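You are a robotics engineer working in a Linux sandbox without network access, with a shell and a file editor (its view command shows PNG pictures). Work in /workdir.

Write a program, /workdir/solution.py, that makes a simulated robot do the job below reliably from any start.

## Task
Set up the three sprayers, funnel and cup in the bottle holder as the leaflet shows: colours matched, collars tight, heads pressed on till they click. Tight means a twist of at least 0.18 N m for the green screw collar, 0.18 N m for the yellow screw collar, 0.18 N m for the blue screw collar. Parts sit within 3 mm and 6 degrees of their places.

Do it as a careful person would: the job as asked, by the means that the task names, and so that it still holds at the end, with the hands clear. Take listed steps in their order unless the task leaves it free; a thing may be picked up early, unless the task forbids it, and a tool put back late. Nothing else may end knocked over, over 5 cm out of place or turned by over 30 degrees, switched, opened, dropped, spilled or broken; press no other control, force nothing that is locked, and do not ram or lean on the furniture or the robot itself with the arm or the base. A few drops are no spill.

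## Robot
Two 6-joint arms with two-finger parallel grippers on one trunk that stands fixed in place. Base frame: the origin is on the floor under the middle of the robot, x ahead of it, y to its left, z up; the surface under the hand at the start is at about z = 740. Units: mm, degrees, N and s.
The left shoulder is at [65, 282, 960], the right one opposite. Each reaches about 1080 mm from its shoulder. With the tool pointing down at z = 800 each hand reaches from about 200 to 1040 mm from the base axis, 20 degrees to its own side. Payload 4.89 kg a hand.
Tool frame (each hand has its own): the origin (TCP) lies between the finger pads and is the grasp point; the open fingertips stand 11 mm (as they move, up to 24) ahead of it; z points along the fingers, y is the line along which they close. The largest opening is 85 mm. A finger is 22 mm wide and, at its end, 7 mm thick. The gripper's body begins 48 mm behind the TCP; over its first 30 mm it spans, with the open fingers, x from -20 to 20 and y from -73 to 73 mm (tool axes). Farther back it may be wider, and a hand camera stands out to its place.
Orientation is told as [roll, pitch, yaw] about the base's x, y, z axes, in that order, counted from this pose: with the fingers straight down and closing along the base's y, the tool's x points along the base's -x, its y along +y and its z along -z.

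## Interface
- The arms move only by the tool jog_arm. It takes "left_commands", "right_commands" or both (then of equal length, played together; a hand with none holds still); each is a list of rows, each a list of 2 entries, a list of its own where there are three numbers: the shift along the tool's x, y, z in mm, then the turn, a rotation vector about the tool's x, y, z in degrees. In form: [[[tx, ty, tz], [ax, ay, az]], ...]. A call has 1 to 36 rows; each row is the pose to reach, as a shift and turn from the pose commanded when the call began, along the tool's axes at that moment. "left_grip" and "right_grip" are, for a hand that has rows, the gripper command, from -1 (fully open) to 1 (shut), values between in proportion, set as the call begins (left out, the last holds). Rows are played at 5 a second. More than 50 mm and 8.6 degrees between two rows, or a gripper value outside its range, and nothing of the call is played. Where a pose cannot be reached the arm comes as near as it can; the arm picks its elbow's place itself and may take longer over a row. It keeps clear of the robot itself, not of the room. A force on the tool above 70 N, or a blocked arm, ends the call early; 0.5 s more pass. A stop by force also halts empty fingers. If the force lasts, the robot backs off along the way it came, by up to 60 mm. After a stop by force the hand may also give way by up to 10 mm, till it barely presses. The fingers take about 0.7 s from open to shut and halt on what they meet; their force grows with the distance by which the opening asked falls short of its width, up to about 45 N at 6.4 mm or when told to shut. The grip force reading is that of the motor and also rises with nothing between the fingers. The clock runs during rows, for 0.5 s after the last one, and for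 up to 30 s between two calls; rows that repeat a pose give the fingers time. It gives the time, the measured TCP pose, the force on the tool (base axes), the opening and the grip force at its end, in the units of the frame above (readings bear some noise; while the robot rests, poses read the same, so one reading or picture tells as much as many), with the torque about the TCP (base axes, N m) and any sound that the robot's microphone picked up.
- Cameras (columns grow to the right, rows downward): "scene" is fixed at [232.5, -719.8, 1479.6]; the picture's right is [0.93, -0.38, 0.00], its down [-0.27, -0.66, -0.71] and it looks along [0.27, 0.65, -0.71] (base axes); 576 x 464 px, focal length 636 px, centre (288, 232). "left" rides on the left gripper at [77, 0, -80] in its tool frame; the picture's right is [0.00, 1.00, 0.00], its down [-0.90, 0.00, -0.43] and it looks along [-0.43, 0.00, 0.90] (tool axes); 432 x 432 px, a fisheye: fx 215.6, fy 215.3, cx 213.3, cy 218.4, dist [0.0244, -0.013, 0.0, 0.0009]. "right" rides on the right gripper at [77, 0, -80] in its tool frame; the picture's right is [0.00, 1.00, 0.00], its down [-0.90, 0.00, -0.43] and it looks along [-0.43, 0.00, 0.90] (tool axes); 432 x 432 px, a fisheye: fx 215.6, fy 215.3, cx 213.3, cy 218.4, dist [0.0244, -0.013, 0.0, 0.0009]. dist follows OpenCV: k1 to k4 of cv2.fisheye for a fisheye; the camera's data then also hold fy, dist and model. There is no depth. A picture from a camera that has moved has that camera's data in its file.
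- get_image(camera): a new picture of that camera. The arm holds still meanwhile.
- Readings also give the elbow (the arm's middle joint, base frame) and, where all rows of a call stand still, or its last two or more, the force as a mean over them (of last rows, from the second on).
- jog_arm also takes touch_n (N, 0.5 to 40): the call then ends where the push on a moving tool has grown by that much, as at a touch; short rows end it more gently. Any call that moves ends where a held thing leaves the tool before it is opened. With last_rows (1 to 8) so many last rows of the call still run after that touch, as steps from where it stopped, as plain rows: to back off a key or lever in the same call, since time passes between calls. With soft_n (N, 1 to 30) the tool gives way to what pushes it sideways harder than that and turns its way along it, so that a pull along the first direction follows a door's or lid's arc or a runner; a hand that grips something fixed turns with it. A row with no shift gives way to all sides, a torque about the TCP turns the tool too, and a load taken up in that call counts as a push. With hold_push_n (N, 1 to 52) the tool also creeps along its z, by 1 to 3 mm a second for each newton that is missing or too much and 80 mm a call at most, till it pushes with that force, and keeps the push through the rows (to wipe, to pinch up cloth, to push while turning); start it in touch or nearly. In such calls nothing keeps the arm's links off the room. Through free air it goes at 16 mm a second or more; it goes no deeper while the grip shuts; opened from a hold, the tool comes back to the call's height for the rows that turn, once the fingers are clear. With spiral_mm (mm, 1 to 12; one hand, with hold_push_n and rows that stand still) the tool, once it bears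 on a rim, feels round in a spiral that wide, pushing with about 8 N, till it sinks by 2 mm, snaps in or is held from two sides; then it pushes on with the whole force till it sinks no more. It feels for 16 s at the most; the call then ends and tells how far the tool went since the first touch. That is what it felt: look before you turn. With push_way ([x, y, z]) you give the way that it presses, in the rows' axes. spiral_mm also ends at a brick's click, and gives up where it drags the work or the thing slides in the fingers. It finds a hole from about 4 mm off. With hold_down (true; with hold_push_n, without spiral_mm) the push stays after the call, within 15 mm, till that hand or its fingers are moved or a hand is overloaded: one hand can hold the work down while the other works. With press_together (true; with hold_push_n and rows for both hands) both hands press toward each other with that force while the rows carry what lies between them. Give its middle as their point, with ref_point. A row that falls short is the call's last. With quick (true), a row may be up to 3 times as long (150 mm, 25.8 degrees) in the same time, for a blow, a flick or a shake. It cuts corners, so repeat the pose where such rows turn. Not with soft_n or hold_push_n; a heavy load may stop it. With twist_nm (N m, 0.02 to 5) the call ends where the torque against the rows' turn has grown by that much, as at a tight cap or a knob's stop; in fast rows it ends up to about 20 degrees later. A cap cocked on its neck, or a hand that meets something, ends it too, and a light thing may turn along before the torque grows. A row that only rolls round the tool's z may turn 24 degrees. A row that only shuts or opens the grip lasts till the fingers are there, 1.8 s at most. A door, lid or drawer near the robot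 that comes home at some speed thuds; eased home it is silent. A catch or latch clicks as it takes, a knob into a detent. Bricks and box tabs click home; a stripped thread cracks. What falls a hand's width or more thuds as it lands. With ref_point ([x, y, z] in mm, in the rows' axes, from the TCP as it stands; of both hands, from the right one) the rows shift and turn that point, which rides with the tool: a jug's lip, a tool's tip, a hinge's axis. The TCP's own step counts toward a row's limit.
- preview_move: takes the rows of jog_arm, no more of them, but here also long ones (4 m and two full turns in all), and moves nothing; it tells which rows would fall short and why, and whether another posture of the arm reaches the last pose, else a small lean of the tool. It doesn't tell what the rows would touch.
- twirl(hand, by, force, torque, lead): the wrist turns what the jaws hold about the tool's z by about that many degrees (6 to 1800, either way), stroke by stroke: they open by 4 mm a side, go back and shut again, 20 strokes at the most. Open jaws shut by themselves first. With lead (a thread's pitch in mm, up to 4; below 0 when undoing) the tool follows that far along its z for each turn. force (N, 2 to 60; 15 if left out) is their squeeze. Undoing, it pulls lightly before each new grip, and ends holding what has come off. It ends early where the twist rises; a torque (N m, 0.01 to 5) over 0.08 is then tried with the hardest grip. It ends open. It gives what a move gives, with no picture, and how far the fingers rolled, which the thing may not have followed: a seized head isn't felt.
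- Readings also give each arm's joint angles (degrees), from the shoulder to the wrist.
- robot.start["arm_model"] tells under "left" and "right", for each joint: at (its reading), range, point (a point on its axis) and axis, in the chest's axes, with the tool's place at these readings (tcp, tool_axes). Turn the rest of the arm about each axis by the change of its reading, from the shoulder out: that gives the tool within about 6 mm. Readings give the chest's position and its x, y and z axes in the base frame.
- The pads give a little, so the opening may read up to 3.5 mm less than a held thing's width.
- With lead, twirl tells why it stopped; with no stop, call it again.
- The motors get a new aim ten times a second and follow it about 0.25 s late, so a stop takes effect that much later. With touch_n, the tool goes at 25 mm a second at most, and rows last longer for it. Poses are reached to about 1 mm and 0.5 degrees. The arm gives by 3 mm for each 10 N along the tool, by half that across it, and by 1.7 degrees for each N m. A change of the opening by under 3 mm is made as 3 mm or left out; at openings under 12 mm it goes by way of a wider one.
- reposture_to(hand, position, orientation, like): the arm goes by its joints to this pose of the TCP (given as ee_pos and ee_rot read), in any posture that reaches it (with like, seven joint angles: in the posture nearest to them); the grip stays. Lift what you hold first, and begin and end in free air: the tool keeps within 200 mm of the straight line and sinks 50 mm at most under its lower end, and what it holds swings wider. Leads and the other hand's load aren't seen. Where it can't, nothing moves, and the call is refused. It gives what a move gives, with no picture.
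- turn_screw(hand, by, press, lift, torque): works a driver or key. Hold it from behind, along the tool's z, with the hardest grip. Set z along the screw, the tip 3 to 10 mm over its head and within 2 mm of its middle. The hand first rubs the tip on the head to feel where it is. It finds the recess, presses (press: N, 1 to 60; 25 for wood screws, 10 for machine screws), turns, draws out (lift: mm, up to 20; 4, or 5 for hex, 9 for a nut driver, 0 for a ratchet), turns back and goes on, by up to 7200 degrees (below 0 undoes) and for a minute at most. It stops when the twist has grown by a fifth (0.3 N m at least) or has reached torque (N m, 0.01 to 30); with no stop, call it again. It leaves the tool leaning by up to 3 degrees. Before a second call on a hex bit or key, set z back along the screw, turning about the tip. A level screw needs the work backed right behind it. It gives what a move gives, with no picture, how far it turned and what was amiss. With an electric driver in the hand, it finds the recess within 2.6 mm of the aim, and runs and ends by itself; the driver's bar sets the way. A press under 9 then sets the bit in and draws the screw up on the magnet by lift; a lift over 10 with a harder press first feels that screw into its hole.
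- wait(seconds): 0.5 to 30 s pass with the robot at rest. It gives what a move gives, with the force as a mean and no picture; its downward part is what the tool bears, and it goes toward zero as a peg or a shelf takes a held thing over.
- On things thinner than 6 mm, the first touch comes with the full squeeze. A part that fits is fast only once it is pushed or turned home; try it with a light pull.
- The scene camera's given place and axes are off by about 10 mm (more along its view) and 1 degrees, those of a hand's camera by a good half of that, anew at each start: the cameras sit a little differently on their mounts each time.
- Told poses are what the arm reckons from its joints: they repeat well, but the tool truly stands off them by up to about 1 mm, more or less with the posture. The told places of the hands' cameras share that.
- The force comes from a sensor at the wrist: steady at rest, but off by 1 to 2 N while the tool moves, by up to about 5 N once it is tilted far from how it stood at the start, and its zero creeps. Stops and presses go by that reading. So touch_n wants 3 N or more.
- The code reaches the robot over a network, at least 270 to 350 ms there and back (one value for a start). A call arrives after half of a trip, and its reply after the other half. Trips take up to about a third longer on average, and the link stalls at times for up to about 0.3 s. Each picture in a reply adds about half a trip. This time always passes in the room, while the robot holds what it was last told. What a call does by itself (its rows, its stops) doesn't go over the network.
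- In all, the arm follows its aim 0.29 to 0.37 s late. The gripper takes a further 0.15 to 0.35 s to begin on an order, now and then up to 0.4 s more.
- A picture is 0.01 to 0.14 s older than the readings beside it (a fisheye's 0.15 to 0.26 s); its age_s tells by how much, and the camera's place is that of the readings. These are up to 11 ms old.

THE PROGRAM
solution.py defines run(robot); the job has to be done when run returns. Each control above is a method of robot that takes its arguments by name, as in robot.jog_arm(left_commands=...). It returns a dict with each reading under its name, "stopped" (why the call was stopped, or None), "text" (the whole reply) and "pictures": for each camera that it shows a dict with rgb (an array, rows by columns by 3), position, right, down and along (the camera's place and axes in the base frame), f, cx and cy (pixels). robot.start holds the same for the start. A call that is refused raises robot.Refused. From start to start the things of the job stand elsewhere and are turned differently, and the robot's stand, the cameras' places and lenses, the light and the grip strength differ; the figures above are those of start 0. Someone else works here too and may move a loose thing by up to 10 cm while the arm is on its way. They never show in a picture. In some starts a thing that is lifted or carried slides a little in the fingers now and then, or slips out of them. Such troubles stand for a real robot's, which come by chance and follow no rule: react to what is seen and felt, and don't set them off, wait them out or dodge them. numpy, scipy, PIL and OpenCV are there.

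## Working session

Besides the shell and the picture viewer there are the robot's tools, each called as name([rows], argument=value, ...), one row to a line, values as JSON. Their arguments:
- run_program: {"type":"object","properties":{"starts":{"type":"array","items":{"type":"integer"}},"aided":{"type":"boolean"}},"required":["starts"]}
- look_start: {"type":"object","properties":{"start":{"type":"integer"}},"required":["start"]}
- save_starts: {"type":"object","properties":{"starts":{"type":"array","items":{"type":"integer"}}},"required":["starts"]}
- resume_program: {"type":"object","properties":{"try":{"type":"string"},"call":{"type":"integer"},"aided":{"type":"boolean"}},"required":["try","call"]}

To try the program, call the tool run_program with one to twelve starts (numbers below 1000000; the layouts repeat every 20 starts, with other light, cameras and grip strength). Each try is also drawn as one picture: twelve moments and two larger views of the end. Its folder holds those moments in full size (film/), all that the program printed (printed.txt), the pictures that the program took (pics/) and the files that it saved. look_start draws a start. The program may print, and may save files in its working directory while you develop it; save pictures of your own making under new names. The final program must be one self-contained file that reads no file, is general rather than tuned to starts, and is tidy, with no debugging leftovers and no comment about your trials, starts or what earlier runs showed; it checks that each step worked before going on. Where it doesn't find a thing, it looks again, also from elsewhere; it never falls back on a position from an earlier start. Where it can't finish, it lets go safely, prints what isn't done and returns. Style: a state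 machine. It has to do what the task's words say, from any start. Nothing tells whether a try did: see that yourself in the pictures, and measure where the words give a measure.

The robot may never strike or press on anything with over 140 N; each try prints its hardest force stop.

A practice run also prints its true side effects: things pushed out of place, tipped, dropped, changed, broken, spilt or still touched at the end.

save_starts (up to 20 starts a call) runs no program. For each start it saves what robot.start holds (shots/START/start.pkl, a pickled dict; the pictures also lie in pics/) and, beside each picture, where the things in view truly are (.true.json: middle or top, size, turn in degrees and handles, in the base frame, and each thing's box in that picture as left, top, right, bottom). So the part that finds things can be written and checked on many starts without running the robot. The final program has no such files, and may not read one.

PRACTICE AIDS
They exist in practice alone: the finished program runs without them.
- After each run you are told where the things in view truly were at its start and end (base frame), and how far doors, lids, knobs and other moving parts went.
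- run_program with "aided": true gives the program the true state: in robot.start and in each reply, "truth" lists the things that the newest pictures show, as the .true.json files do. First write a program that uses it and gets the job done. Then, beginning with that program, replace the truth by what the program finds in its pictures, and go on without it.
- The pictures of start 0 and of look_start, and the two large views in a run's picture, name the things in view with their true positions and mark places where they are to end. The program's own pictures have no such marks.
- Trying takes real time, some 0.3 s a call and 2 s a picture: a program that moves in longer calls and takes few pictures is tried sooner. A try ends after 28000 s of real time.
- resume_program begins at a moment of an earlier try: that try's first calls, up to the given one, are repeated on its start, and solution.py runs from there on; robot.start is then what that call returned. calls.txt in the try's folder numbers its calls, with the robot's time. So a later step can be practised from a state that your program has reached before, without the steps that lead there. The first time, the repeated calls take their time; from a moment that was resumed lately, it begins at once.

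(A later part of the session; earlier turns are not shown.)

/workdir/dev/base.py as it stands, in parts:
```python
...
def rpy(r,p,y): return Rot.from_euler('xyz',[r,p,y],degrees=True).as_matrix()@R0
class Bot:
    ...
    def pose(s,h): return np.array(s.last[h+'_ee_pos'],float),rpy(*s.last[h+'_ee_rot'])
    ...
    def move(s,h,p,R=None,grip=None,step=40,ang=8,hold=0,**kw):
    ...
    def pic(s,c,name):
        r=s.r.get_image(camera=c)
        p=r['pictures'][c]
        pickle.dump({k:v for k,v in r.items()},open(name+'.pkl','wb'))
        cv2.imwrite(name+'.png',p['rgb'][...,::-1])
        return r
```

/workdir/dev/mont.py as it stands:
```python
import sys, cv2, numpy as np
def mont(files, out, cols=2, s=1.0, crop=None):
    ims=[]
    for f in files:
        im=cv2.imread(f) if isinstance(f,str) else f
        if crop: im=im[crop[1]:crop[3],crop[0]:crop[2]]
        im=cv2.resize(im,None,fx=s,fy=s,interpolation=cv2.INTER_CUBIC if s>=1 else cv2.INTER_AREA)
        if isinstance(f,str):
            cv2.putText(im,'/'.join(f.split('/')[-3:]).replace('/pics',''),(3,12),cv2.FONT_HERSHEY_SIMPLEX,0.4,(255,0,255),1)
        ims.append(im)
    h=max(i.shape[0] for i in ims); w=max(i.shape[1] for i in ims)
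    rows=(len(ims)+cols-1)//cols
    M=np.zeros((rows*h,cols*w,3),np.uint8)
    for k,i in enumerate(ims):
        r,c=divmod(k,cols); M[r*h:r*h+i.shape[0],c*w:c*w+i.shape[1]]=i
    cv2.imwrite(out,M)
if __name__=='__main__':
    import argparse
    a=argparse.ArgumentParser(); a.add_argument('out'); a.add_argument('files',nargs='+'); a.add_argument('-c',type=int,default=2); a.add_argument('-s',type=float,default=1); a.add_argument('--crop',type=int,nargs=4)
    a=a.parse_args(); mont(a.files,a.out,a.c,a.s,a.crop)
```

run_program(starts=[0])

```text
start 0: the program ran to its end; ended at 141 s after 91 calls; force stops 0; side effects: none; picture: runs/004_start0/film.png
truly, at the start (base frame, mm): green bottle middle [544.0, 104.0, 800.0], turned -115.0 degrees; green neck ring middle [748.0, 93.0, 745.0], turned 78.0 degrees; dip tube middle [654.0, 275.0, 811.0], turned -83.0 degrees; yellow bottle middle [853.0, 294.0, 800.0], turned 60.0 degrees; yellow neck ring middle [755.0, 182.0, 745.0], turned 42.0 degrees; dip tube middle [710.0, 282.0, 811.0], turned -83.0 degrees; blue bottle middle [417.0, 73.0, 800.0], turned 102.0 degrees; blue neck ring middle [581.0, 290.0, 745.0], turned 31.0 degrees; dip tube middle [767.0, 290.0, 811.0], turned -83.0 degrees; dosing cup middle [406.0, -359.0, 768.0], turned -149.0 degrees; small red funnel middle [486.0, -72.0, 771.0], turned -116.0 degrees; green screw collar middle [556.0, -37.0, 757.0], turned 171.0 degrees; green spray head middle [703.0, -259.0, 796.0], turned -89.0 degrees; yellow screw collar middle [598.0, -145.0, 757.0], turned 112.0 degrees; yellow spray head middle [553.0, -261.0, 796.0], turned -89.0 degrees; blue screw collar middle [505.0, 326.0, 757.0], turned -35.0 degrees
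truly, at the end (base frame, mm): green bottle middle [544.0, 104.0, 800.0], turned -115.0 degrees; green neck ring middle [748.0, 93.0, 745.0], turned 78.0 degrees; dip tube middle [654.0, 275.0, 811.0], turned -83.0 degrees; yellow bottle middle [853.0, 294.0, 800.0], turned 60.0 degrees; yellow neck ring middle [755.0, 182.0, 745.0], turned 42.0 degrees; dip tube middle [710.0, 282.0, 811.0], turned -83.0 degrees; blue bottle middle [417.0, 73.0, 800.0], turned 102.0 degrees; blue neck ring middle [581.0, 290.0, 745.0], turned 31.0 degrees; dip tube middle [767.0, 290.0, 811.0], turned -83.0 degrees; dosing cup middle [406.0, -359.0, 768.0], turned -149.0 degrees; small red funnel middle [486.0, -72.0, 771.0], turned -116.0 degrees; green screw collar middle [556.0, -37.0, 757.0], turned 171.0 degrees; green spray head middle [703.0, -259.0, 796.0], turned -89.0 degrees; yellow screw collar middle [598.0, -145.0, 757.0], turned 112.0 degrees; yellow spray head middle [553.0, -261.0, 796.0], turned -89.0 degrees; blue screw collar middle [505.0, 326.0, 757.0], turned -35.0 degrees
ne []
[24.9, 34.2, 0.0, 73.8, 108.0, 90.0, 104.8]
 t 80.2 right [719.0, -0.3, 923.3] [-0.2, 25.0, -0.3] F [0.5, -0.9, 0.0] T [0.11, 0.08, -0.05] op 85.3 0.1 stop None []
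[20.0, 62.4, 0.0, 23.9, 62.6, 81.7, 18.6]
 t 82.6 right [673.2, -63.9, 953.9] [20.3, 10.1, 0.0] F [-1.1, 0.2, 0.3] T [-0.05, -0.16, -0.05] op 85.3 0.0 stop None []
[11.7, 32.2, 0.0, 77.6, 104.1, 68.1, 12.4]
 t 85.6 right [673.6, 64.2, 954.4] [-20.1, 9.8, 0.0] F [1.0, -0.3, -1.8] T [-0.06, 0.18, -0.04] op 85.3 0.2 stop None []
[32.1, 60.4, 0.0, 23.7, 65.0, 101.9, 32.3]
 t 88.1 right [589.5, -1.1, 967.0] [-0.1, -15.0, 0.2] F [0.6, 0.1, -0.3] T [-0.01, 0.07, 0.0] op 85.3 0.0 stop None []
[29.6, 22.7, 0.0, 93.6, 129.4, 97.4, 28.5]
 t 91.0 right [649.4, -0.4, 948.0] [0.0, 0.0, 39.8] F [0.0, -0.5, -0.4] T [0.04, -0.02, 0.01] op 85.3 0.2 stop None []
[24.8, 34.1, 0.0, 74.0, 108.1, 90.0, -15.0]
 t 95.4 right [650.8, -0.9, 947.7] [0.0, 0.0, 150.0] F [-0.5, 0.1, -0.4] T [-0.03, -0.1, -0.01] op 85.3 0.0 stop None []
[24.7, 34.3, 0.0, 73.8, 108.0, 90.0, -125.3]
 t 107.8 left [637.7, -1.6, 976.6] [0.0, 0.0, 0.0] F [0.0, -0.5, -0.1] T [0.07, 0.01, -0.01] op 85.3 0.2 stop None []
[25.3, 31.8, 0.0, 73.3, 105.1, 90.0, 25.4]
 t 111.7 left [649.8, -0.4, 947.6] [0.2, 0.1, 79.9] F [-0.3, -0.5, -0.5] T [0.07, -0.04, 0.0] op 85.3 0.0 stop None []
[24.8, 34.3, 0.0, 73.6, 107.8, 89.9, 104.7]
 t 117.4 left [650.1, 0.7, 948.0] [0.1, 0.1, -80.2] F [-0.5, -0.1, -0.3] T [0.01, -0.06, -0.03] op 85.3 0.0 stop None []
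[24.8, 34.2, 0.0, 73.9, 108.1, 90.1, -55.5]
 t 121.2 left [718.5, 0.6, 923.5] [0.1, 24.9, 0.3] F [-1.8, -1.4, 2.2] T [0.18, -0.36, -0.06] op 85.3 0.1 stop None []
[20.0, 61.9, 0.0, 24.7, 63.0, 81.7, 18.5]
 t 123.7 left [674.1, -63.5, 954.6] [19.8, 9.9, -0.2] F [-0.6, -1.1, 1.6] T [0.13, -0.09, -0.02] op 85.3 0.1 stop None []
[32.0, 60.3, 0.0, 23.8, 65.2, 101.7, 32.0]
 t 126.3 left [673.6, 63.4, 954.8] [-19.7, 10.1, 0.0] F [-0.9, -0.2, 0.3] T [-0.01, -0.12, 0.01] op 85.3 0.0 stop None []
[11.9, 32.3, 0.0, 77.1, 103.8, 68.7, 12.6]
 t 128.8 left [589.1, 0.6, 967.3] [-0.6, -15.0, 0.4] F [0.9, 0.6, -1.9] T [-0.08, 0.08, -0.06] op 85.3 0.2 stop None []
[29.5, 22.6, 0.0, 93.8, 129.8, 96.9, 29.0]
 t 131.6 left [649.4, -1.0, 947.4] [0.3, -0.5, 39.8] F [0.4, 0.1, -0.5] T [-0.02, 0.05, 0.0] op 85.3 0.0 stop None []
[25.1, 34.4, 0.0, 73.7, 107.9, 90.6, 64.8]
 t 136.1 left [650.3, -0.4, 948.2] [0.2, -0.2, 149.8] F [0.0, -0.6, -0.2] T [0.07, 0.0, -0.01] op 85.3 0.1 stop None []
[24.7, 34.4, 0.0, 73.4, 107.6, 89.8, 174.5]
```

```bash
cd /workdir; head -40 runs/004_start0/printed.txt | cut -c1-150; grep -n "stopped" runs/004_start0/printed.txt | cut -c1-2500; python3 dev/mont.py v/a.png runs/004_start0/g{-0.5,0,0.5,1}.png runs/004_start0/cal_{left,right}*.png -c 6 -s 0.75
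```

```text
arr t 4.0 right [659.8, -0.2, 999.6] [-0.1, 0.1, 0.0] F [0.1, -0.9, -1.0] T [0.12, 0.01, -0.01] op 85.3 0.0 stop None []
wait t 5.9 right [659.8, -0.6, 999.8] [0.0, 0.0, 0.0] F [0.4, -0.8, -1.0] T [0.09, 0.06, 0.01] op 85.3 0.0 stop None []
wait t 7.7 right [659.8, -0.6, 999.8] [0.0, 0.0, 0.0] F [0.1, -0.8, -0.9] T [0.1, 0.02, 0.0] op 85.3 0.1 stop None []
wait t 9.5 right [659.8, -0.6, 999.8] [0.0, 0.0, 0.0] F [0.0, -1.1, -1.2] T [0.14, 0.0, 0.0] op 85.3 0.0 stop None []
((0.2, 0, 0), (0, 0, 0)) t 10.7 right [659.7, -0.6, 999.8] [0.0, 0.0, 0.0] F [0.3, -1.1, -1.0] T [0.14, 0.06, 0.0] op 85.3 0.0 stop None []
((0.2, 0, 0), (0, 0, 0)) t 11.8 right [659.8, -0.6, 999.8] [0.0, 0.0, 0.0] F [0.0, -0.8, -1.1] T [0.1, 0.01, 0.0] op 85.3 0.1 stop None []
((0.2, 0, 0), (0, 0, 0)) t 13.0 right [659.8, -0.6, 999.8] [0.0, 0.0, 0.0] F [0.3, -1.0, -0.8] T [0.13, 0.05, 0.0] op 85.3 0.0 stop None []
((0.2, 0, 0), (0, 0, 0)) t 14.2 right [659.8, -0.6, 999.8] [0.0, 0.0, 0.0] F [0.5, -0.9, -1.1] T [0.1, 0.07, 0.01] op 85.3 0.0 stop None []
((0.2, 0, 0), (0, 0, 0)) t 15.4 right [658.6, -0.0, 999.6] [0.0, 0.0, 0.0] F [0.5, -0.3, -0.2] T [0.01, 0.07, 0.0] op 85.3 0.1 stop None []
((-0.2, 0, 0), (0, 0, 0)) t 16.6 right [658.6, -0.0, 999.6] [0.0, 0.0, 0.0] F [0.5, -0.5, -0.3] T [0.06, 0.07, 0.0] op 85.3 0.1 stop None []
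((-0.2, 0, 0), (0, 0, 0)) t 17.8 right [659.5, -0.2, 999.5] [0.0, 0.0, 0.0] F [0.1, -1.2, -0.5] T [0.15, 0.03, 0.01] op 85.3 0.1 stop None []
((-0.2, 0, 0), (0, 0, 0)) t 19.0 right [659.4, -0.1, 999.6] [0.0, 0.0, 0.0] F [0.3, -1.1, -0.1] T [0.14, 0.06, 0.0] op 85.3 0.2 stop None []
((-0.2, 0, 0), (0, 0, 0)) t 20.1 right [659.4, -0.1, 999.6] [0.0, 0.0, 0.0] F [0.3, -1.0, -0.1] T [0.13, 0.06, 0.01] op 85.3 0.0 stop None []
((-0.2, 0, 0), (0, 0, 0)) t 21.3 right [659.4, -0.1, 999.6] [0.0, 0.0, 0.0] F [0.4, -1.3, -0.2] T [0.17, 0.07, 0.01] op 85.3 0.1 stop None []
((0, 0.5, 0), (0, 0, 0)) t 22.5 right [660.0, 0.8, 999.8] [0.0, 0.0, 0.0] F [0.2, -1.0, -1.1] T [0.14, 0.03, 0.0] op 85.3 0.1 stop None []
((0, 0.5, 0), (0, 0, 0)) t 23.7 right [660.0, 0.6, 1000.0] [0.0, 0.0, 0.0] F [-0.1, -0.9, -1.4] T [0.13, -0.01, 0.01] op 85.3 0.1 stop None []
((0, 0.5, 0), (0, 0, 0)) t 24.9 right [660.2, 1.3, 999.7] [0.0, 0.0, 0.0] F [0.0, -0.6, -0.9] T [0.08, -0.01, 0.0] op 85.3 0.1 stop None []
((0, 0.5, 0), (0, 0, 0)) t 26.1 right [660.2, 1.3, 999.8] [0.0, 0.0, 0.0] F [-0.1, -0.8, -0.7] T [0.11, -0.02, 0.01] op 85.3 0.1 stop None []
((0, -0.5, 0), (0, 0, 0)) t 27.3 right [660.2, 1.3, 999.8] [0.0, 0.0, 0.0] F [0.2, -1.0, -0.9] T [0.15, 0.02, 0.0] op 85.3 0.0 stop None []
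((0, -0.5, 0), (0, 0, 0)) t 28.4 right [660.2, 1.3, 999.8] [0.0, 0.0, 0.0] F [-0.2, -0.3, -0.7] T [0.05, -0.03, 0.01] op 85.3 0.0 stop None []
((0, -0.5, 0), (0, 0, 0)) t 29.6 right [659.8, 0.4, 1000.0] [0.1, 0.0, 0.0] F [-0.9, 0.3, -0.4] T [-0.05, -0.13, 0.01] op 85.3 0.0 stop None []
((0, -0.5, 0), (0, 0, 0)) t 30.8 right [659.8, 0.5, 1000.0] [0.0, 0.0, 0.0] F [-0.9, 0.5, -0.7] T [-0.08, -0.14, 0.0] op 85.3 0.1 stop None []
((0, 0, 0), (0, 0.2, 0)) t 32.0 right [659.8, 0.5, 1000.0] [0.0, 0.0, 0.0] F [-0.5, 0.4, -0.2] T [-0.05, -0.09, 0.01] op 85.3 0.0 stop None []
((0, 0, 0), (0, 0.2, 0)) t 33.2 right [659.8, 0.5, 1000.0] [0.0, 0.0, 0.0] F [-0.5, 0.5, -0.7] T [-0.08, -0.08, 0.0] op 85.3 0.0 stop None []
((0, 0, 0), (0, 0.2, 0)) t 34.4 right [659.9, 0.5, 999.9] [-0.2, 0.6, 0.0] F [0.2, -0.3, -0.4] T [0.05, 0.03, 0.0] op 85.3 0.0 stop None []
((0, 0, 0), (0, -0.2, 0)) t 35.6 right [659.9, 0.5, 1000.0] [-0.2, 0.6, 0.0] F [0.2, 0.2, -0.6] T [-0.01, 0.03, 0.01] op 85.3 0.0 stop None []
((0, 0, 0), (0, -0.2, 0)) t 36.8 right [660.0, 0.5, 1000.4] [0.0, 0.1, 0.0] F [0.7, -0.1, -0.4] T [0.01, 0.1, 0.01] op 85.3 0.1 stop None []
((0, 0, 0), (0, -0.2, 0)) t 37.9 right [660.0, 0.5, 1000.2] [0.0, 0.2, 0.0] F [0.7, -0.7, -0.2] T [0.1, 0.1, 0.01] op 85.3 0.0 stop None []
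((20, 0, 0), (0, 0, 0)) t 39.3 right [639.8, 0.7, 999.9] [0.0, 0.1, 0.0] F [0.2, -0.5, -0.8] T [0.06, 0.02, -0.01] op 85.3 0.1 stop None []
((-20, 0, 0), (0, 0, 0)) t 40.7 right [659.8, -0.3, 999.8] [0.0, 0.2, 0.0] F [0.5, -0.5, -1.2] T [0.05, 0.05, 0.01] op 85.3 0.1 stop None []
((0, 20, 0), (0, 0, 0)) t 42.1 right [659.8, 20.2, 999.4] [-0.1, 0.2, 0.0] F [0.4, -0.1, -0.9] T [0.02, 0.05, -0.01] op 85.3 0.0 stop None []
((0, -20, 0), (0, 0, 0)) t 43.5 right [660.2, -0.0, 999.7] [0.0, 0.1, 0.0] F [1.0, 0.1, -0.5] T [-0.03, 0.14, 0.0] op 85.3 0.1 stop None []
((0, 0, 20), (0, 0, 0)) t 44.9 right [659.9, -0.0, 979.7] [0.0, 0.2, 0.0] F [0.0, -0.6, -0.2] T [0.1, 0.0, 0.0] op 85.3 0.1 stop None []
((0, 0, -20), (0, 0, 0)) t 46.2 right [659.7, -0.1, 1000.0] [0.0, 0.2, 0.0] F [-0.5, -1.1, -0.4] T [0.15, -0.07, -0.01] op 85.3 0.2 stop None []
((0, 0, 20), (0, 0, 0)) t 47.6 right [659.8, -0.1, 979.9] [0.0, 0.2, 0.0] F [0.3, -0.4, -0.7] T [0.05, 0.04, 0.02] op 85.3 0.0 stop None []
((0, 0, 20), (0, 0, 0)) t 49.0 right [659.8, 0.0, 960.1] [0.0, 0.2, 0.0] F [-0.1, 0.4, -0.6] T [-0.08, -0.03, 0.01] op 85.3 0.0 stop None []
((0, 0, -40), (0, 0, 0)) t 50.4 right [660.1, -0.1, 999.9] [0.0, 0.2, 0.0] F [0.1, 0.1, -1.0] T [-0.01, -0.01, -0.01] op 85.3 0.0 stop None []
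((0, 0, 0), (0, 0, 0)) t 52.2 right [660.1, -0.1, 999.8] [0.0, 0.2, 0.0] F [0.3, -0.1, -1.0] T [0.01, 0.04, -0.02] op 42.4 0.1 stop None []
((0, 0, 0), (0, 0, 0)) t 54.4 right [660.1, -0.1, 999.8] [0.0, 0.2, 0.0] F [0.0, -0.3, -1.5] T [0.03, -0.02, -0.01] op 21.6 0.1 stop None []
((0, 0, 0), (0, 0, 0)) t 56.5 right [660.1, -0.1, 999.8] [0.0, 0.2, 0.0] F [0.0, 0.0, -1.2] T [-0.01, -0.01, -0.01] op 9.2 0.1 stop None []
66:{'stopped': None, 'text': 'right hand would fall short: row 1, 2, 3 (row 1: joint 6 at its end (1 is at the shoulder); short by 2.0 mm and 18.0 degrees; no clear posture reaches the last pose from here)', 'right hand would fall short': 'row 1, 2, 3 (row 1: joint 6 at its end (1 is at the shoulder); short by 2.0 mm and 18.0 degrees; no clear posture reaches the last pose from here)', 'pictures': {}}
```

View /workdir/v/a.png

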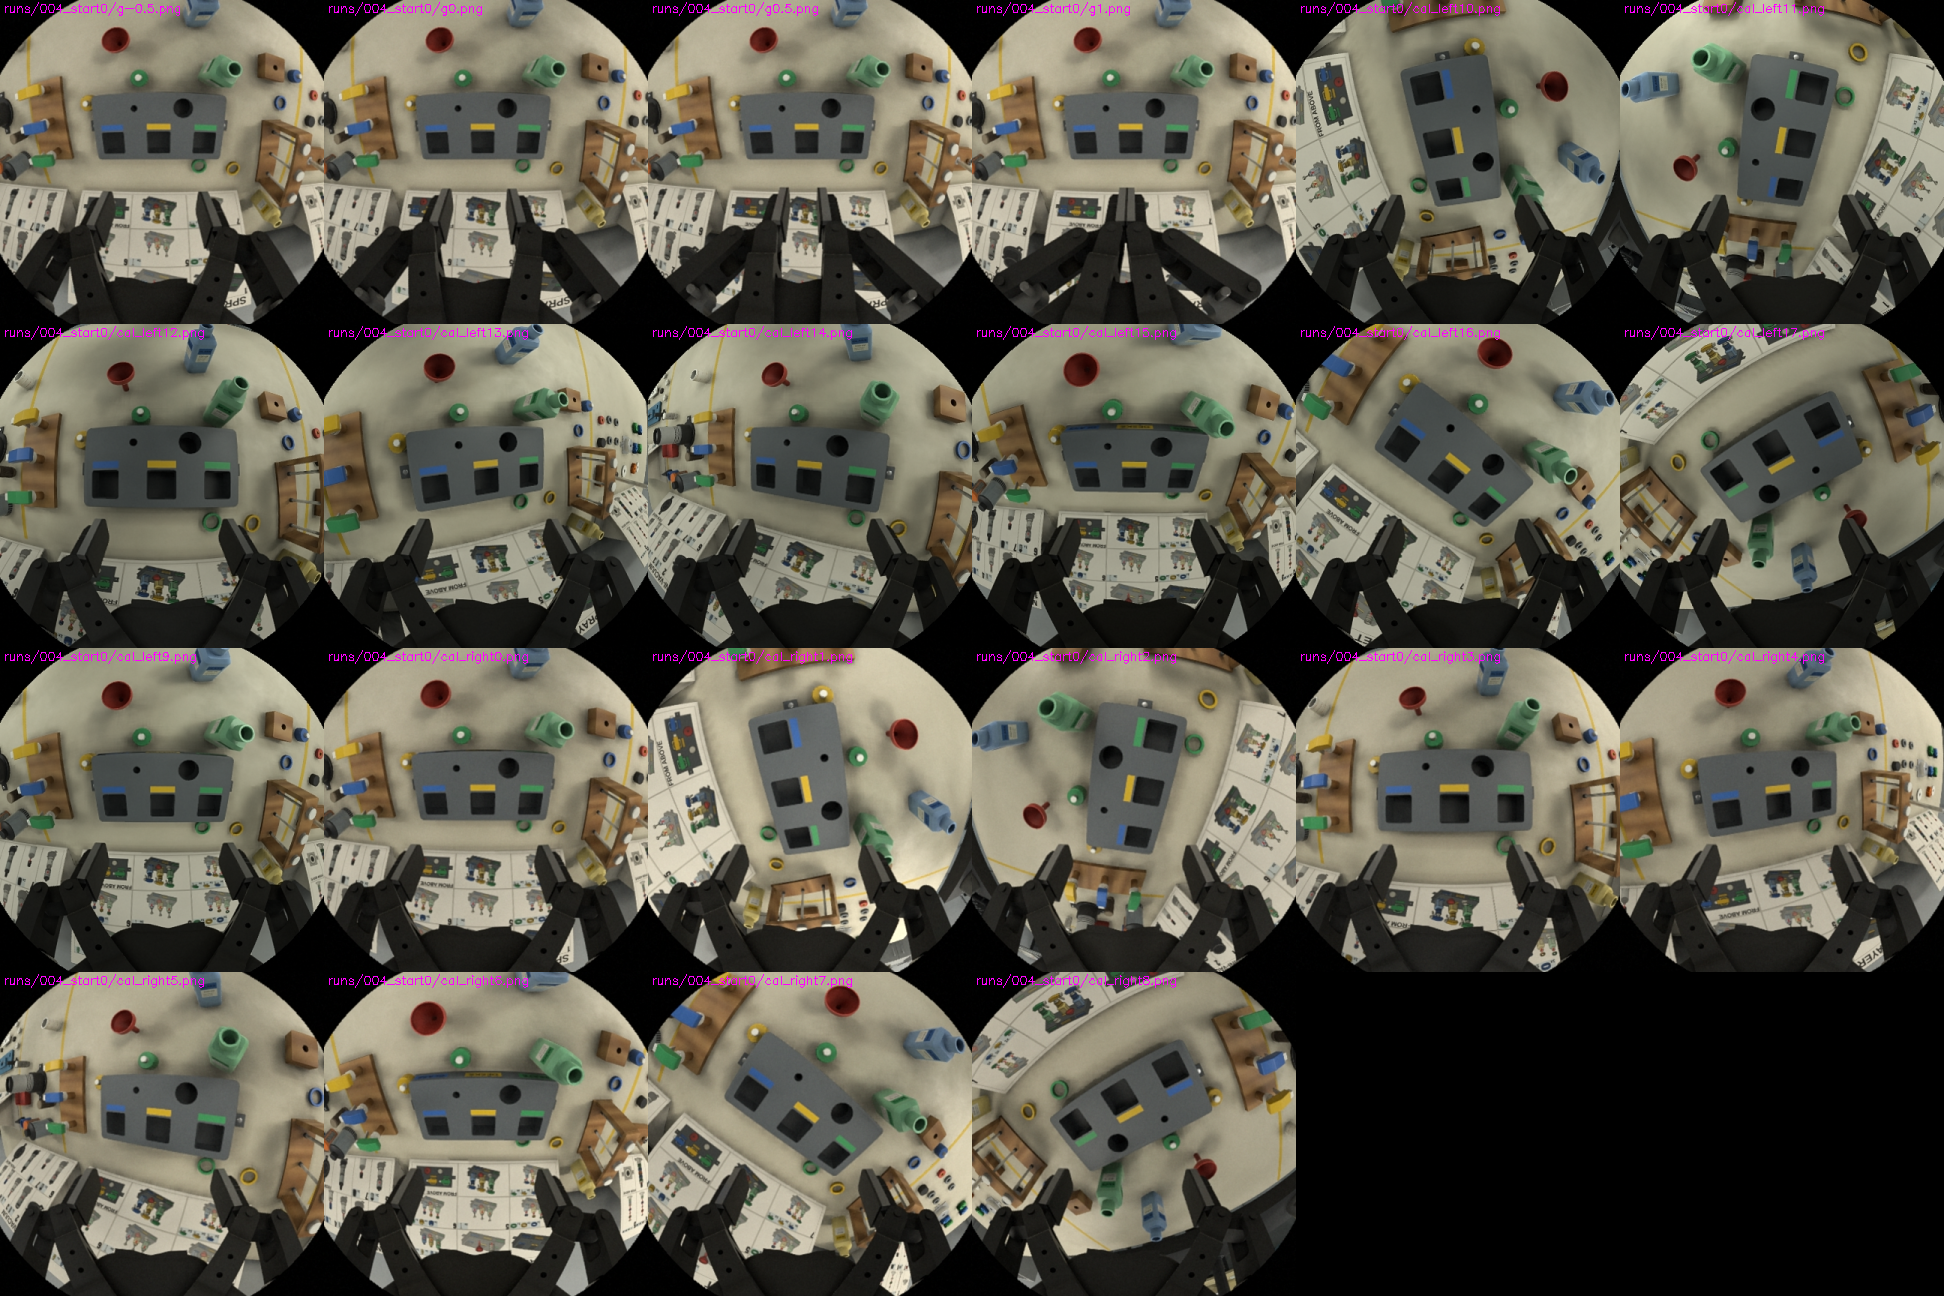

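```bash
cd /workdir; cat dev/base.py > solution.py; cat >> solution.py <<'E'
def both(b,pl,Rl,pr,Rr):
    a={}; D={}
    for h,p,R in (('left',pl,Rl),('right',pr,Rr)):
        p0,Ra=b.pose(h); D[h]=(Ra.T@(np.array(p,float)-p0),Rot.from_matrix(Ra.T@R).as_rotvec(degrees=True))
    n=int(max(max(1,np.ceil(np.linalg.norm(d)/45),np.ceil(np.linalg.norm(rv)/8)) for d,rv in D.values()))
    for h,(d,rv) in D.items():
        rows=[[list(d*k/n),list(rv*k/n)] for k in range(1,n+1)]; a[h+'_commands']=rows+[rows[-1]]
    b.last=b.r.jog_arm(**a)
def run(robot):
    b=Bot(robot); R=rpy(0,0,0); k=0
    pickle.dump(robot.start,open('start.pkl','wb'))
    for x,y in [(480,330),(650,330),(810,330),(810,110),(650,110),(480,110)]:
        both(b,[x,y,1035],R,[x,y-440,1035],R)
        for h in ('left','right'): b.pic(h,'sv_%s%d'%(h,k))
        k+=1
    for h,other,park in (('right','left',[450,450,1100]),('left','right',[450,-450,1100])):
        b.move(other,park,rpy(0,0,0)); k=0
        for (r,p,y,d) in [(0,0,-85,250),(0,0,0,230),(0,0,85,250),(0,-20,0,270),(0,15,0,250)]:
            R=rpy(r,p,y); along=R@np.array([-0.3,0,0.954])
            c=np.array([670,-10,780])-along*(d+30)
            b.move(h,c-R@np.array([77,0,-80]),R,hold=1); b.pic(h,'cal_%s%d'%(h,k)); k+=1
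        b.move(h,[600,0,1050],rpy(0,0,0))
E
```

```text
(no output)
```

run_program(starts=[20,21,22,23,24,25,26,27,28,29], aided=true)

```text
start 20: the program ran to its end; ended at 66 s after 42 calls; force stops 0; side effects: none; picture: runs/005_start20/film.png
truly, at the start (base frame, mm): green bottle middle [544.0, 104.0, 800.0], turned -115.0 degrees; green neck ring middle [748.0, 93.0, 745.0], turned 78.0 degrees; dip tube middle [654.0, 275.0, 811.0], turned -83.0 degrees; yellow bottle middle [853.0, 294.0, 800.0], turned 60.0 degrees; yellow neck ring middle [755.0, 182.0, 745.0], turned 42.0 degrees; dip tube middle [710.0, 282.0, 811.0], turned -83.0 degrees; blue bottle middle [417.0, 73.0, 800.0], turned 102.0 degrees; blue neck ring middle [581.0, 290.0, 745.0], turned 31.0 degrees; dip tube middle [767.0, 290.0, 811.0], turned -83.0 degrees; dosing cup middle [406.0, -359.0, 768.0], turned -149.0 degrees; small red funnel middle [486.0, -72.0, 771.0], turned -116.0 degrees; green screw collar middle [556.0, -37.0, 757.0], turned 171.0 degrees; green spray head middle [703.0, -259.0, 796.0], turned -89.0 degrees; yellow screw collar middle [598.0, -145.0, 757.0], turned 112.0 degrees; yellow spray head middle [553.0, -261.0, 796.0], turned -89.0 degrees; blue screw collar middle [505.0, 326.0, 757.0], turned -35.0 degrees
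truly, at the end (base frame, mm): green bottle middle [544.0, 104.0, 800.0], turned -115.0 degrees; green neck ring middle [748.0, 93.0, 745.0], turned 78.0 degrees; dip tube middle [654.0, 275.0, 811.0], turned -83.0 degrees; yellow bottle middle [853.0, 294.0, 800.0], turned 60.0 degrees; yellow neck ring middle [755.0, 182.0, 745.0], turned 42.0 degrees; dip tube middle [710.0, 282.0, 811.0], turned -83.0 degrees; blue bottle middle [417.0, 73.0, 800.0], turned 102.0 degrees; blue neck ring middle [581.0, 290.0, 745.0], turned 31.0 degrees; dip tube middle [767.0, 290.0, 811.0], turned -83.0 degrees; dosing cup middle [406.0, -359.0, 768.0], turned -149.0 degrees; small red funnel middle [486.0, -72.0, 771.0], turned -116.0 degrees; green screw collar middle [556.0, -37.0, 757.0], turned 171.0 degrees; green spray head middle [703.0, -259.0, 796.0], turned -89.0 degrees; yellow screw collar middle [598.0, -145.0, 757.0], turned 112.0 degrees; yellow spray head middle [553.0, -261.0, 796.0], turned -89.0 degrees; blue screw collar middle [505.0, 326.0, 757.0], turned -35.0 degrees

start 21: the program ran to its end; ended at 66 s after 42 calls; force stops 0; side effects: none; picture: runs/005_start21/film.png
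truly, at the start (base frame, mm): green bottle middle [747.0, 46.0, 800.0], turned -37.0 degrees; green neck ring middle [442.0, 212.0, 745.0], turned -6.0 degrees; dip tube middle [697.0, 271.0, 811.0], turned -94.0 degrees; yellow bottle middle [925.0, 290.0, 800.0], turned 71.0 degrees; yellow neck ring middle [473.0, -94.0, 745.0], turned 3.0 degrees; dip tube middle [754.0, 267.0, 811.0], turned -94.0 degrees; blue bottle middle [711.0, 156.0, 800.0], turned -18.0 degrees; blue neck ring middle [409.0, 298.0, 745.0], turned 152.0 degrees; dip tube middle [811.0, 263.0, 811.0], turned -94.0 degrees; dosing cup middle [543.0, -86.0, 768.0], turned 17.0 degrees; small red funnel middle [612.0, 49.0, 777.0], turned -116.0 degrees; green screw collar middle [480.0, 7.0, 757.0], turned 122.0 degrees; green spray head middle [725.0, -263.0, 796.0], turned -99.0 degrees; yellow screw collar middle [410.0, -138.0, 757.0], turned -175.0 degrees; yellow spray head middle [577.0, -240.0, 796.0], turned -99.0 degrees; blue screw collar middle [361.0, 100.0, 757.0], turned 127.0 degrees
truly, at the end (base frame, mm): green bottle middle [747.0, 46.0, 800.0], turned -37.0 degrees; green neck ring middle [442.0, 212.0, 745.0], turned -6.0 degrees; dip tube middle [697.0, 271.0, 811.0], turned -94.0 degrees; yellow bottle middle [925.0, 290.0, 800.0], turned 71.0 degrees; yellow neck ring middle [473.0, -94.0, 745.0], turned 3.0 degrees; dip tube middle [754.0, 267.0, 811.0], turned -94.0 degrees; blue bottle middle [711.0, 156.0, 800.0], turned -18.0 degrees; blue neck ring middle [409.0, 298.0, 745.0], turned 152.0 degrees; dip tube middle [811.0, 263.0, 811.0], turned -94.0 degrees; dosing cup middle [543.0, -86.0, 768.0], turned 17.0 degrees; small red funnel middle [612.0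, 49.0, 777.0], turned -116.0 degrees; green screw collar middle [480.0, 7.0, 757.0], turned 122.0 degrees; green spray head middle [725.0, -263.0, 796.0], turned -99.0 degrees; yellow screw collar middle [410.0, -138.0, 757.0], turned -175.0 degrees; yellow spray head middle [577.0, -240.0, 796.0], turned -99.0 degrees; blue screw collar middle [361.0, 100.0, 757.0], turned 127.0 degrees

start 22: the program ran to its end; ended at 66 s after 42 calls; force stops 0; side effects: none; picture: runs/005_start22/film.png
truly, at the start (base frame, mm): green bottle middle [763.0, -22.0, 800.0], turned -146.0 degrees; green neck ring middle [481.0, 15.0, 745.0], turned -108.0 degrees; dip tube middle [704.0, 336.0, 811.0], turned -125.0 degrees; yellow bottle middle [745.0, 145.0, 800.0], turned 118.0 degrees; yellow neck ring middle [498.0, 183.0, 745.0], turned -4.0 degrees; dip tube middle [751.0, 304.0, 811.0], turned -125.0 degrees; blue bottle middle [455.0, 333.0, 800.0], turned -115.0 degrees; blue neck ring middle [349.0, 51.0, 745.0], turned 57.0 degrees; dip tube middle [797.0, 271.0, 811.0], turned -125.0 degrees; dosing cup middle [549.0, -110.0, 768.0], turned -151.0 degrees; small red funnel middle [585.0, 300.0, 771.0], turned -134.0 degrees; green screw collar middle [388.0, -125.0, 757.0], turned -168.0 degrees; green spray head middle [701.0, -200.0, 796.0], turned -80.0 degrees; yellow screw collar middle [565.0, -6.0, 757.0], turned 131.0 degrees; yellow spray head middle [553.0, -225.0, 796.0], turned -80.0 degrees; blue screw collar middle [448.0, -50.0, 757.0], turned -150.0 degrees
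truly, at the end (base frame, mm): green bottle middle [763.0, -22.0, 800.0], turned -146.0 degrees; green neck ring middle [481.0, 15.0, 745.0], turned -108.0 degrees; dip tube middle [704.0, 336.0, 811.0], turned -125.0 degrees; yellow bottle middle [745.0, 145.0, 800.0], turned 118.0 degrees; yellow neck ring middle [498.0, 183.0, 745.0], turned -4.0 degrees; dip tube middle [751.0, 304.0, 811.0], turned -125.0 degrees; blue bottle middle [455.0, 333.0, 800.0], turned -115.0 degrees; blue neck ring middle [349.0, 51.0, 745.0], turned 57.0 degrees; dip tube middle [797.0, 271.0, 811.0], turned -125.0 degrees; dosing cup middle [549.0, -110.0, 768.0], turned -151.0 degrees; small red funnel middle [585.0, 300.0, 771.0], turned -134.0 degrees; green screw collar middle [388.0, -125.0, 757.0], turned -168.0 degrees; green spray head middle [701.0, -200.0, 796.0], turned -80.0 degrees; yellow screw collar middle [565.0, -6.0, 757.0], turned 131.0 degrees; yellow spray head middle [553.0, -225.0, 796.0], turned -80.0 degrees; blue screw collar middle [448.0, -50.0, 757.0], turned -150.0 degrees

start 23: the program ran to its end; ended at 65 s after 42 calls; force stops 0; side effects: none; picture: runs/005_start23/film.png
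truly, at the start (base frame, mm): green bottle middle [766.0, 58.0, 800.0], turned -78.0 degrees; green neck ring middle [515.0, 97.0, 745.0], turned -97.0 degrees; dip tube middle [681.0, 304.0, 811.0], turned -86.0 degrees; yellow bottle middle [886.0, 324.0, 800.0], turned -9.0 degrees; yellow neck ring middle [392.0, 152.0, 745.0], turned 24.0 degrees; dip tube middle [738.0, 308.0, 811.0], turned -86.0 degrees; blue bottle middle [764.0, 208.0, 800.0], turned -32.0 degrees; blue neck ring middle [591.0, 166.0, 745.0], turned -94.0 degrees; dip tube middle [795.0, 312.0, 811.0], turned -86.0 degrees; dosing cup middle [391.0, -274.0, 768.0], turned -44.0 degrees; small red funnel middle [594.0, 290.0, 771.0], turned -50.0 degrees; green screw collar middle [477.0, -59.0, 757.0], turned -131.0 degrees; green spray head middle [681.0, -229.0, 796.0], turned -96.0 degrees; yellow screw collar middle [436.0, -120.0, 757.0], turned 80.0 degrees; yellow spray head middle [532.0, -213.0, 796.0], turned -96.0 degrees; blue screw collar middle [479.0, 166.0, 757.0], turned -87.0 degrees
truly, at the end (base frame, mm): green bottle middle [766.0, 58.0, 800.0], turned -78.0 degrees; green neck ring middle [515.0, 97.0, 745.0], turned -97.0 degrees; dip tube middle [681.0, 304.0, 811.0], turned -86.0 degrees; yellow bottle middle [886.0, 324.0, 800.0], turned -9.0 degrees; yellow neck ring middle [392.0, 152.0, 745.0], turned 24.0 degrees; dip tube middle [738.0, 308.0, 811.0], turned -86.0 degrees; blue bottle middle [764.0, 208.0, 800.0], turned -32.0 degrees; blue neck ring middle [591.0, 166.0, 745.0], turned -94.0 degrees; dip tube middle [795.0, 312.0, 811.0], turned -86.0 degrees; dosing cup middle [391.0, -274.0, 768.0], turned -44.0 degrees; small red funnel middle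 [594.0, 290.0, 771.0], turned -50.0 degrees; green screw collar middle [477.0, -59.0, 757.0], turned -131.0 degrees; green spray head middle [681.0, -229.0, 796.0], turned -96.0 degrees; yellow screw collar middle [436.0, -120.0, 757.0], turned 80.0 degrees; yellow spray head middle [532.0, -213.0, 796.0], turned -96.0 degrees; blue screw collar middle [479.0, 166.0, 757.0], turned -87.0 degrees

start 24: the program ran to its end; ended at 65 s after 42 calls; force stops 0; side effects: none; picture: runs/005_start24/film.png
truly, at the start (base frame, mm): green bottle middle [765.0, 187.0, 800.0], turned 117.0 degrees; green neck ring middle [419.0, 327.0, 745.0], turned 59.0 degrees; dip tube middle [658.0, 350.0, 811.0], turned -90.0 degrees; yellow bottle middle [880.0, 354.0, 800.0], turned 97.0 degrees; yellow neck ring middle [480.0, 171.0, 745.0], turned 161.0 degrees; dip tube middle [715.0, 350.0, 811.0], turned -90.0 degrees; blue bottle middle [341.0, 180.0, 800.0], turned 79.0 degrees; blue neck ring middle [509.0, -89.0, 745.0], turned 19.0 degrees; dip tube middle [772.0, 350.0, 811.0], turned -90.0 degrees; dosing cup middle [519.0, 104.0, 768.0], turned -155.0 degrees; small red funnel middle [568.0, 370.0, 771.0], turned -37.0 degrees; green screw collar middle [515.0, 29.0, 757.0], turned -81.0 degrees; green spray head middle [661.0, -177.0, 796.0], turned -84.0 degrees; yellow screw collar middle [407.0, 18.0, 757.0], turned 158.0 degrees; yellow spray head middle [511.0, -192.0, 796.0], turned -84.0 degrees; blue screw collar middle [434.0, 93.0, 757.0], turned -148.0 degrees
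truly, at the end (base frame, mm): green bottle middle [765.0, 187.0, 800.0], turned 117.0 degrees; green neck ring middle [419.0, 327.0, 745.0], turned 59.0 degrees; dip tube middle [658.0, 350.0, 811.0], turned -90.0 degrees; yellow bottle middle [880.0, 354.0, 800.0], turned 97.0 degrees; yellow neck ring middle [480.0, 171.0, 745.0], turned 161.0 degrees; dip tube middle [715.0, 350.0, 811.0], turned -90.0 degrees; blue bottle middle [341.0, 180.0, 800.0], turned 79.0 degrees; blue neck ring middle [509.0, -89.0, 745.0], turned 19.0 degrees; dip tube middle [772.0, 350.0, 811.0], turned -90.0 degrees; dosing cup middle [519.0, 104.0, 768.0], turned -155.0 degrees; small red funnel middle [568.0, 370.0, 771.0], turned -37.0 degrees; green screw collar middle [515.0, 29.0, 757.0], turned -81.0 degrees; green spray head middle [661.0, -177.0, 796.0], turned -84.0 degrees; yellow screw collar middle [407.0, 18.0, 757.0], turned 158.0 degrees; yellow spray head middle [511.0, -192.0, 796.0], turned -84.0 degrees; blue screw collar middle [434.0, 93.0, 757.0], turned -148.0 degrees

start 25: the program ran to its end; ended at 68 s after 42 calls; force stops 0; side effects: none; picture: runs/005_start25/film.png
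truly, at the start (base frame, mm): green bottle middle [657.0, 205.0, 800.0], turned 77.0 degrees; green neck ring middle [790.0, 263.0, 745.0], turned -106.0 degrees; dip tube middle [761.0, 365.0, 811.0], turned -68.0 degrees; yellow bottle middle [875.0, 176.0, 800.0], turned 28.0 degrees; yellow neck ring middle [688.0, 284.0, 745.0], turned 117.0 degrees; dip tube middle [814.0, 387.0, 811.0], turned -68.0 degrees; blue bottle middle [508.0, 351.0, 800.0], turned 130.0 degrees; blue neck ring middle [856.0, 259.0, 745.0], turned -114.0 degrees; dip tube middle [867.0, 408.0, 811.0], turned -68.0 degrees; dosing cup middle [544.0, -193.0, 768.0], turned -139.0 degrees; small red funnel middle [560.0, 232.0, 771.0], turned 33.0 degrees; green screw collar middle [840.0, -58.0, 757.0], turned -20.0 degrees; green spray head middle [858.0, -166.0, 796.0], turned -89.0 degrees; yellow screw collar middle [658.0, 130.0, 757.0], turned -32.0 degrees; yellow spray head middle [708.0, -169.0, 796.0], turned -89.0 degrees; blue screw collar middle [544.0, -110.0, 757.0], turned 39.0 degrees
truly, at the end (base frame, mm): green bottle middle [657.0, 205.0, 800.0], turned 77.0 degrees; green neck ring middle [790.0, 263.0, 745.0], turned -106.0 degrees; dip tube middle [761.0, 365.0, 811.0], turned -68.0 degrees; yellow bottle middle [875.0, 176.0, 800.0], turned 28.0 degrees; yellow neck ring middle [688.0, 284.0, 745.0], turned 117.0 degrees; dip tube middle [814.0, 387.0, 811.0], turned -68.0 degrees; blue bottle middle [508.0, 351.0, 800.0], turned 130.0 degrees; blue neck ring middle [856.0, 259.0, 745.0], turned -114.0 degrees; dip tube middle [867.0, 408.0, 811.0], turned -68.0 degrees; dosing cup middle [544.0, -193.0, 768.0], turned -139.0 degrees; small red funnel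 middle [560.0, 232.0, 771.0], turned 33.0 degrees; green screw collar middle [840.0, -58.0, 757.0], turned -20.0 degrees; green spray head middle [858.0, -166.0, 796.0], turned -89.0 degrees; yellow screw collar middle [658.0, 130.0, 757.0], turned -32.0 degrees; yellow spray head middle [708.0, -169.0, 796.0], turned -89.0 degrees; blue screw collar middle [544.0, -110.0, 757.0], turned 39.0 degrees

start 26: the program ran to its end; ended at 66 s after 42 calls; force stops 0; side effects: none; picture: runs/005_start26/film.png
truly, at the start (base frame, mm): green bottle middle [604.0, 105.0, 800.0], turned 14.0 degrees; green neck ring middle [837.0, -13.0, 745.0], turned 28.0 degrees; dip tube middle [728.0, 366.0, 811.0], turned -93.0 degrees; yellow bottle middle [948.0, 370.0, 800.0], turned -120.0 degrees; yellow neck ring middle [672.0, 202.0, 745.0], turned -38.0 degrees; dip tube middle [785.0, 362.0, 811.0], turned -93.0 degrees; blue bottle middle [475.0, 31.0, 800.0], turned 123.0 degrees; blue neck ring middle [698.0, 272.0, 745.0], turned -1.0 degrees; dip tube middle [842.0, 359.0, 811.0], turned -93.0 degrees; dosing cup middle [475.0, -74.0, 768.0], turned -129.0 degrees; small red funnel middle [820.0, 248.0, 771.0], turned -157.0 degrees; green screw collar middle [587.0, -32.0, 757.0], turned 103.0 degrees; green spray head middle [870.0, -172.0, 796.0], turned -86.0 degrees; yellow screw collar middle [648.0, -253.0, 757.0], turned 116.0 degrees; yellow spray head middle [720.0, -181.0, 796.0], turned -86.0 degrees; blue screw collar middle [446.0, 160.0, 757.0], turned -151.0 degrees
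truly, at the end (base frame, mm): green bottle middle [604.0, 105.0, 800.0], turned 14.0 degrees; green neck ring middle [837.0, -13.0, 745.0], turned 28.0 degrees; dip tube middle [728.0, 366.0, 811.0], turned -93.0 degrees; yellow bottle middle [948.0, 370.0, 800.0], turned -120.0 degrees; yellow neck ring middle [672.0, 202.0, 745.0], turned -38.0 degrees; dip tube middle [785.0, 362.0, 811.0], turned -93.0 degrees; blue bottle middle [475.0, 31.0, 800.0], turned 123.0 degrees; blue neck ring middle [698.0, 272.0, 745.0], turned -1.0 degrees; dip tube middle [842.0, 359.0, 811.0], turned -93.0 degrees; dosing cup middle [475.0, -74.0, 768.0], turned -129.0 degrees; small red funnel middle [820.0, 248.0, 771.0], turned -157.0 degrees; green screw collar middle [587.0, -32.0, 757.0], turned 103.0 degrees; green spray head middle [870.0, -172.0, 796.0], turned -86.0 degrees; yellow screw collar middle [648.0, -253.0, 757.0], turned 116.0 degrees; yellow spray head middle [720.0, -181.0, 796.0], turned -86.0 degrees; blue screw collar middle [446.0, 160.0, 757.0], turned -151.0 degrees

start 27: the program ran to its end; ended at 65 s after 42 calls; force stops 0; side effects: none; picture: runs/005_start27/film.png
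truly, at the start (base frame, mm): green bottle middle [797.0, 185.0, 800.0], turned 4.0 degrees; green neck ring middle [615.0, 185.0, 745.0], turned -12.0 degrees; dip tube middle [816.0, 351.0, 811.0], turned -108.0 degrees; yellow bottle middle [683.0, 304.0, 800.0], turned 40.0 degrees; yellow neck ring middle [565.0, -116.0, 745.0], turned 140.0 degrees; dip tube middle [871.0, 334.0, 811.0], turned -108.0 degrees; blue bottle middle [795.0, 45.0, 800.0], turned 113.0 degrees; blue neck ring middle [416.0, -118.0, 745.0], turned 119.0 degrees; dip tube middle [925.0, 317.0, 811.0], turned -108.0 degrees; dosing cup middle [467.0, -207.0, 768.0], turned -98.0 degrees; small red funnel middle [539.0, 186.0, 771.0], turned -80.0 degrees; green screw collar middle [612.0, -25.0, 757.0], turned 140.0 degrees; green spray head middle [820.0, -169.0, 796.0], turned -78.0 degrees; yellow screw collar middle [422.0, 179.0, 757.0], turned -34.0 degrees; yellow spray head middle [673.0, -201.0, 796.0], turned -78.0 degrees; blue screw collar middle [549.0, -193.0, 757.0], turned -11.0 degrees
truly, at the end (base frame, mm): green bottle middle [797.0, 185.0, 800.0], turned 4.0 degrees; green neck ring middle [615.0, 185.0, 745.0], turned -12.0 degrees; dip tube middle [816.0, 351.0, 811.0], turned -108.0 degrees; yellow bottle middle [683.0, 304.0, 800.0], turned 40.0 degrees; yellow neck ring middle [565.0, -116.0, 745.0], turned 140.0 degrees; dip tube middle [871.0, 334.0, 811.0], turned -108.0 degrees; blue bottle middle [795.0, 45.0, 800.0], turned 113.0 degrees; blue neck ring middle [416.0, -118.0, 745.0], turned 119.0 degrees; dip tube middle [925.0, 317.0, 811.0], turned -108.0 degrees; dosing cup middle [467.0, -207.0, 768.0], turned -98.0 degrees; small red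 funnel middle [539.0, 186.0, 771.0], turned -80.0 degrees; green screw collar middle [612.0, -25.0, 757.0], turned 140.0 degrees; green spray head middle [820.0, -169.0, 796.0], turned -78.0 degrees; yellow screw collar middle [422.0, 179.0, 757.0], turned -34.0 degrees; yellow spray head middle [673.0, -201.0, 796.0], turned -78.0 degrees; blue screw collar middle [549.0, -193.0, 757.0], turned -11.0 degrees

start 28: the program ran to its end; ended at 66 s after 42 calls; force stops 0; side effects: none; picture: runs/005_start28/film.png
truly, at the start (base frame, mm): green bottle middle [514.0, 181.0, 800.0], turned -85.0 degrees; green neck ring middle [812.0, 92.0, 745.0], turned -142.0 degrees; dip tube middle [702.0, 318.0, 811.0], turned -66.0 degrees; yellow bottle middle [787.0, 187.0, 800.0], turned 17.0 degrees; yellow neck ring middle [470.0, 350.0, 745.0], turned 173.0 degrees; dip tube middle [754.0, 341.0, 811.0], turned -66.0 degrees; blue bottle middle [615.0, 194.0, 800.0], turned -148.0 degrees; blue neck ring middle [551.0, 62.0, 745.0], turned 38.0 degrees; dip tube middle [806.0, 365.0, 811.0], turned -66.0 degrees; dosing cup middle [535.0, -310.0, 768.0], turned -3.0 degrees; small red funnel middle [442.0, 152.0, 771.0], turned 179.0 degrees; green screw collar middle [797.0, -108.0, 757.0], turned 26.0 degrees; green spray head middle [801.0, -220.0, 796.0], turned -94.0 degrees; yellow screw collar middle [501.0, -38.0, 757.0], turned -41.0 degrees; yellow spray head middle [652.0, -210.0, 796.0], turned -94.0 degrees; blue screw collar middle [490.0, -127.0, 757.0], turned -95.0 degrees
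truly, at the end (base frame, mm): green bottle middle [514.0, 181.0, 800.0], turned -85.0 degrees; green neck ring middle [812.0, 92.0, 745.0], turned -142.0 degrees; dip tube middle [702.0, 318.0, 811.0], turned -66.0 degrees; yellow bottle middle [787.0, 187.0, 800.0], turned 17.0 degrees; yellow neck ring middle [470.0, 350.0, 745.0], turned 173.0 degrees; dip tube middle [754.0, 341.0, 811.0], turned -66.0 degrees; blue bottle middle [615.0, 194.0, 800.0], turned -148.0 degrees; blue neck ring middle [551.0, 62.0, 745.0], turned 38.0 degrees; dip tube middle [806.0, 365.0, 811.0], turned -66.0 degrees; dosing cup middle [535.0, -310.0, 768.0], turned -3.0 degrees; small red funnel middle [442.0, 152.0, 771.0], turned 179.0 degrees; green screw collar middle [797.0, -108.0, 757.0], turned 26.0 degrees; green spray head middle [801.0, -220.0, 796.0], turned -94.0 degrees; yellow screw collar middle [501.0, -38.0, 757.0], turned -41.0 degrees; yellow spray head middle [652.0, -210.0, 796.0], turned -94.0 degrees; blue screw collar middle [490.0, -127.0, 757.0], turned -95.0 degrees

start 29: the program ran to its end; ended at 65 s after 42 calls; force stops 0; side effects: none; picture: runs/005_start29/film.png
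truly, at the start (base frame, mm): green bottle middle [546.0, 70.0, 800.0], turned -165.0 degrees; green neck ring middle [406.0, -92.0, 745.0], turned -171.0 degrees; dip tube middle [632.0, 150.0, 811.0], turned -78.0 degrees; yellow bottle middle [832.0, 273.0, 800.0], turned -157.0 degrees; yellow neck ring middle [509.0, -83.0, 745.0], turned 71.0 degrees; dip tube middle [688.0, 162.0, 811.0], turned -78.0 degrees; blue bottle middle [511.0, -193.0, 800.0], turned 142.0 degrees; blue neck ring middle [753.0, -205.0, 745.0], turned 54.0 degrees; dip tube middle [743.0, 174.0, 811.0], turned -78.0 degrees; dosing cup middle [377.0, -261.0, 768.0], turned 76.0 degrees; small red funnel middle [311.0, 36.0, 771.0], turned 104.0 degrees; green screw collar middle [476.0, -448.0, 757.0], turned -167.0 degrees; green spray head middle [677.0, -326.0, 796.0], turned -96.0 degrees; yellow screw collar middle [735.0, -119.0, 757.0], turned -162.0 degrees; yellow spray head middle [528.0, -310.0, 796.0], turned -96.0 degrees; blue screw collar middle [468.0, 38.0, 757.0], turned 144.0 degrees
truly, at the end (base frame, mm): green bottle middle [546.0, 70.0, 800.0], turned -165.0 degrees; green neck ring middle [406.0, -92.0, 745.0], turned -171.0 degrees; dip tube middle [632.0, 150.0, 811.0], turned -78.0 degrees; yellow bottle middle [832.0, 273.0, 800.0], turned -157.0 degrees; yellow neck ring middle [509.0, -83.0, 745.0], turned 71.0 degrees; dip tube middle [688.0, 162.0, 811.0], turned -78.0 degrees; blue bottle middle [511.0, -193.0, 800.0], turned 142.0 degrees; blue neck ring middle [753.0, -205.0, 745.0], turned 54.0 degrees; dip tube middle [743.0, 174.0, 811.0], turned -78.0 degrees; dosing cup middle [377.0, -261.0, 768.0], turned 76.0 degrees; small red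 funnel middle [311.0, 36.0, 771.0], turned 104.0 degrees; green screw collar middle [476.0, -448.0, 757.0], turned -167.0 degrees; green spray head middle [677.0, -326.0, 796.0], turned -96.0 degrees; yellow screw collar middle [735.0, -119.0, 757.0], turned -162.0 degrees; yellow spray head middle [528.0, -310.0, 796.0], turned -96.0 degrees; blue screw collar middle [468.0, 38.0, 757.0], turned 144.0 degrees
```

```bash
cd /workdir; du -sh runs; df -h . | tail -1
```

```text
375M	runs
/dev/vda        252G  1.8G   80G   3% /
```

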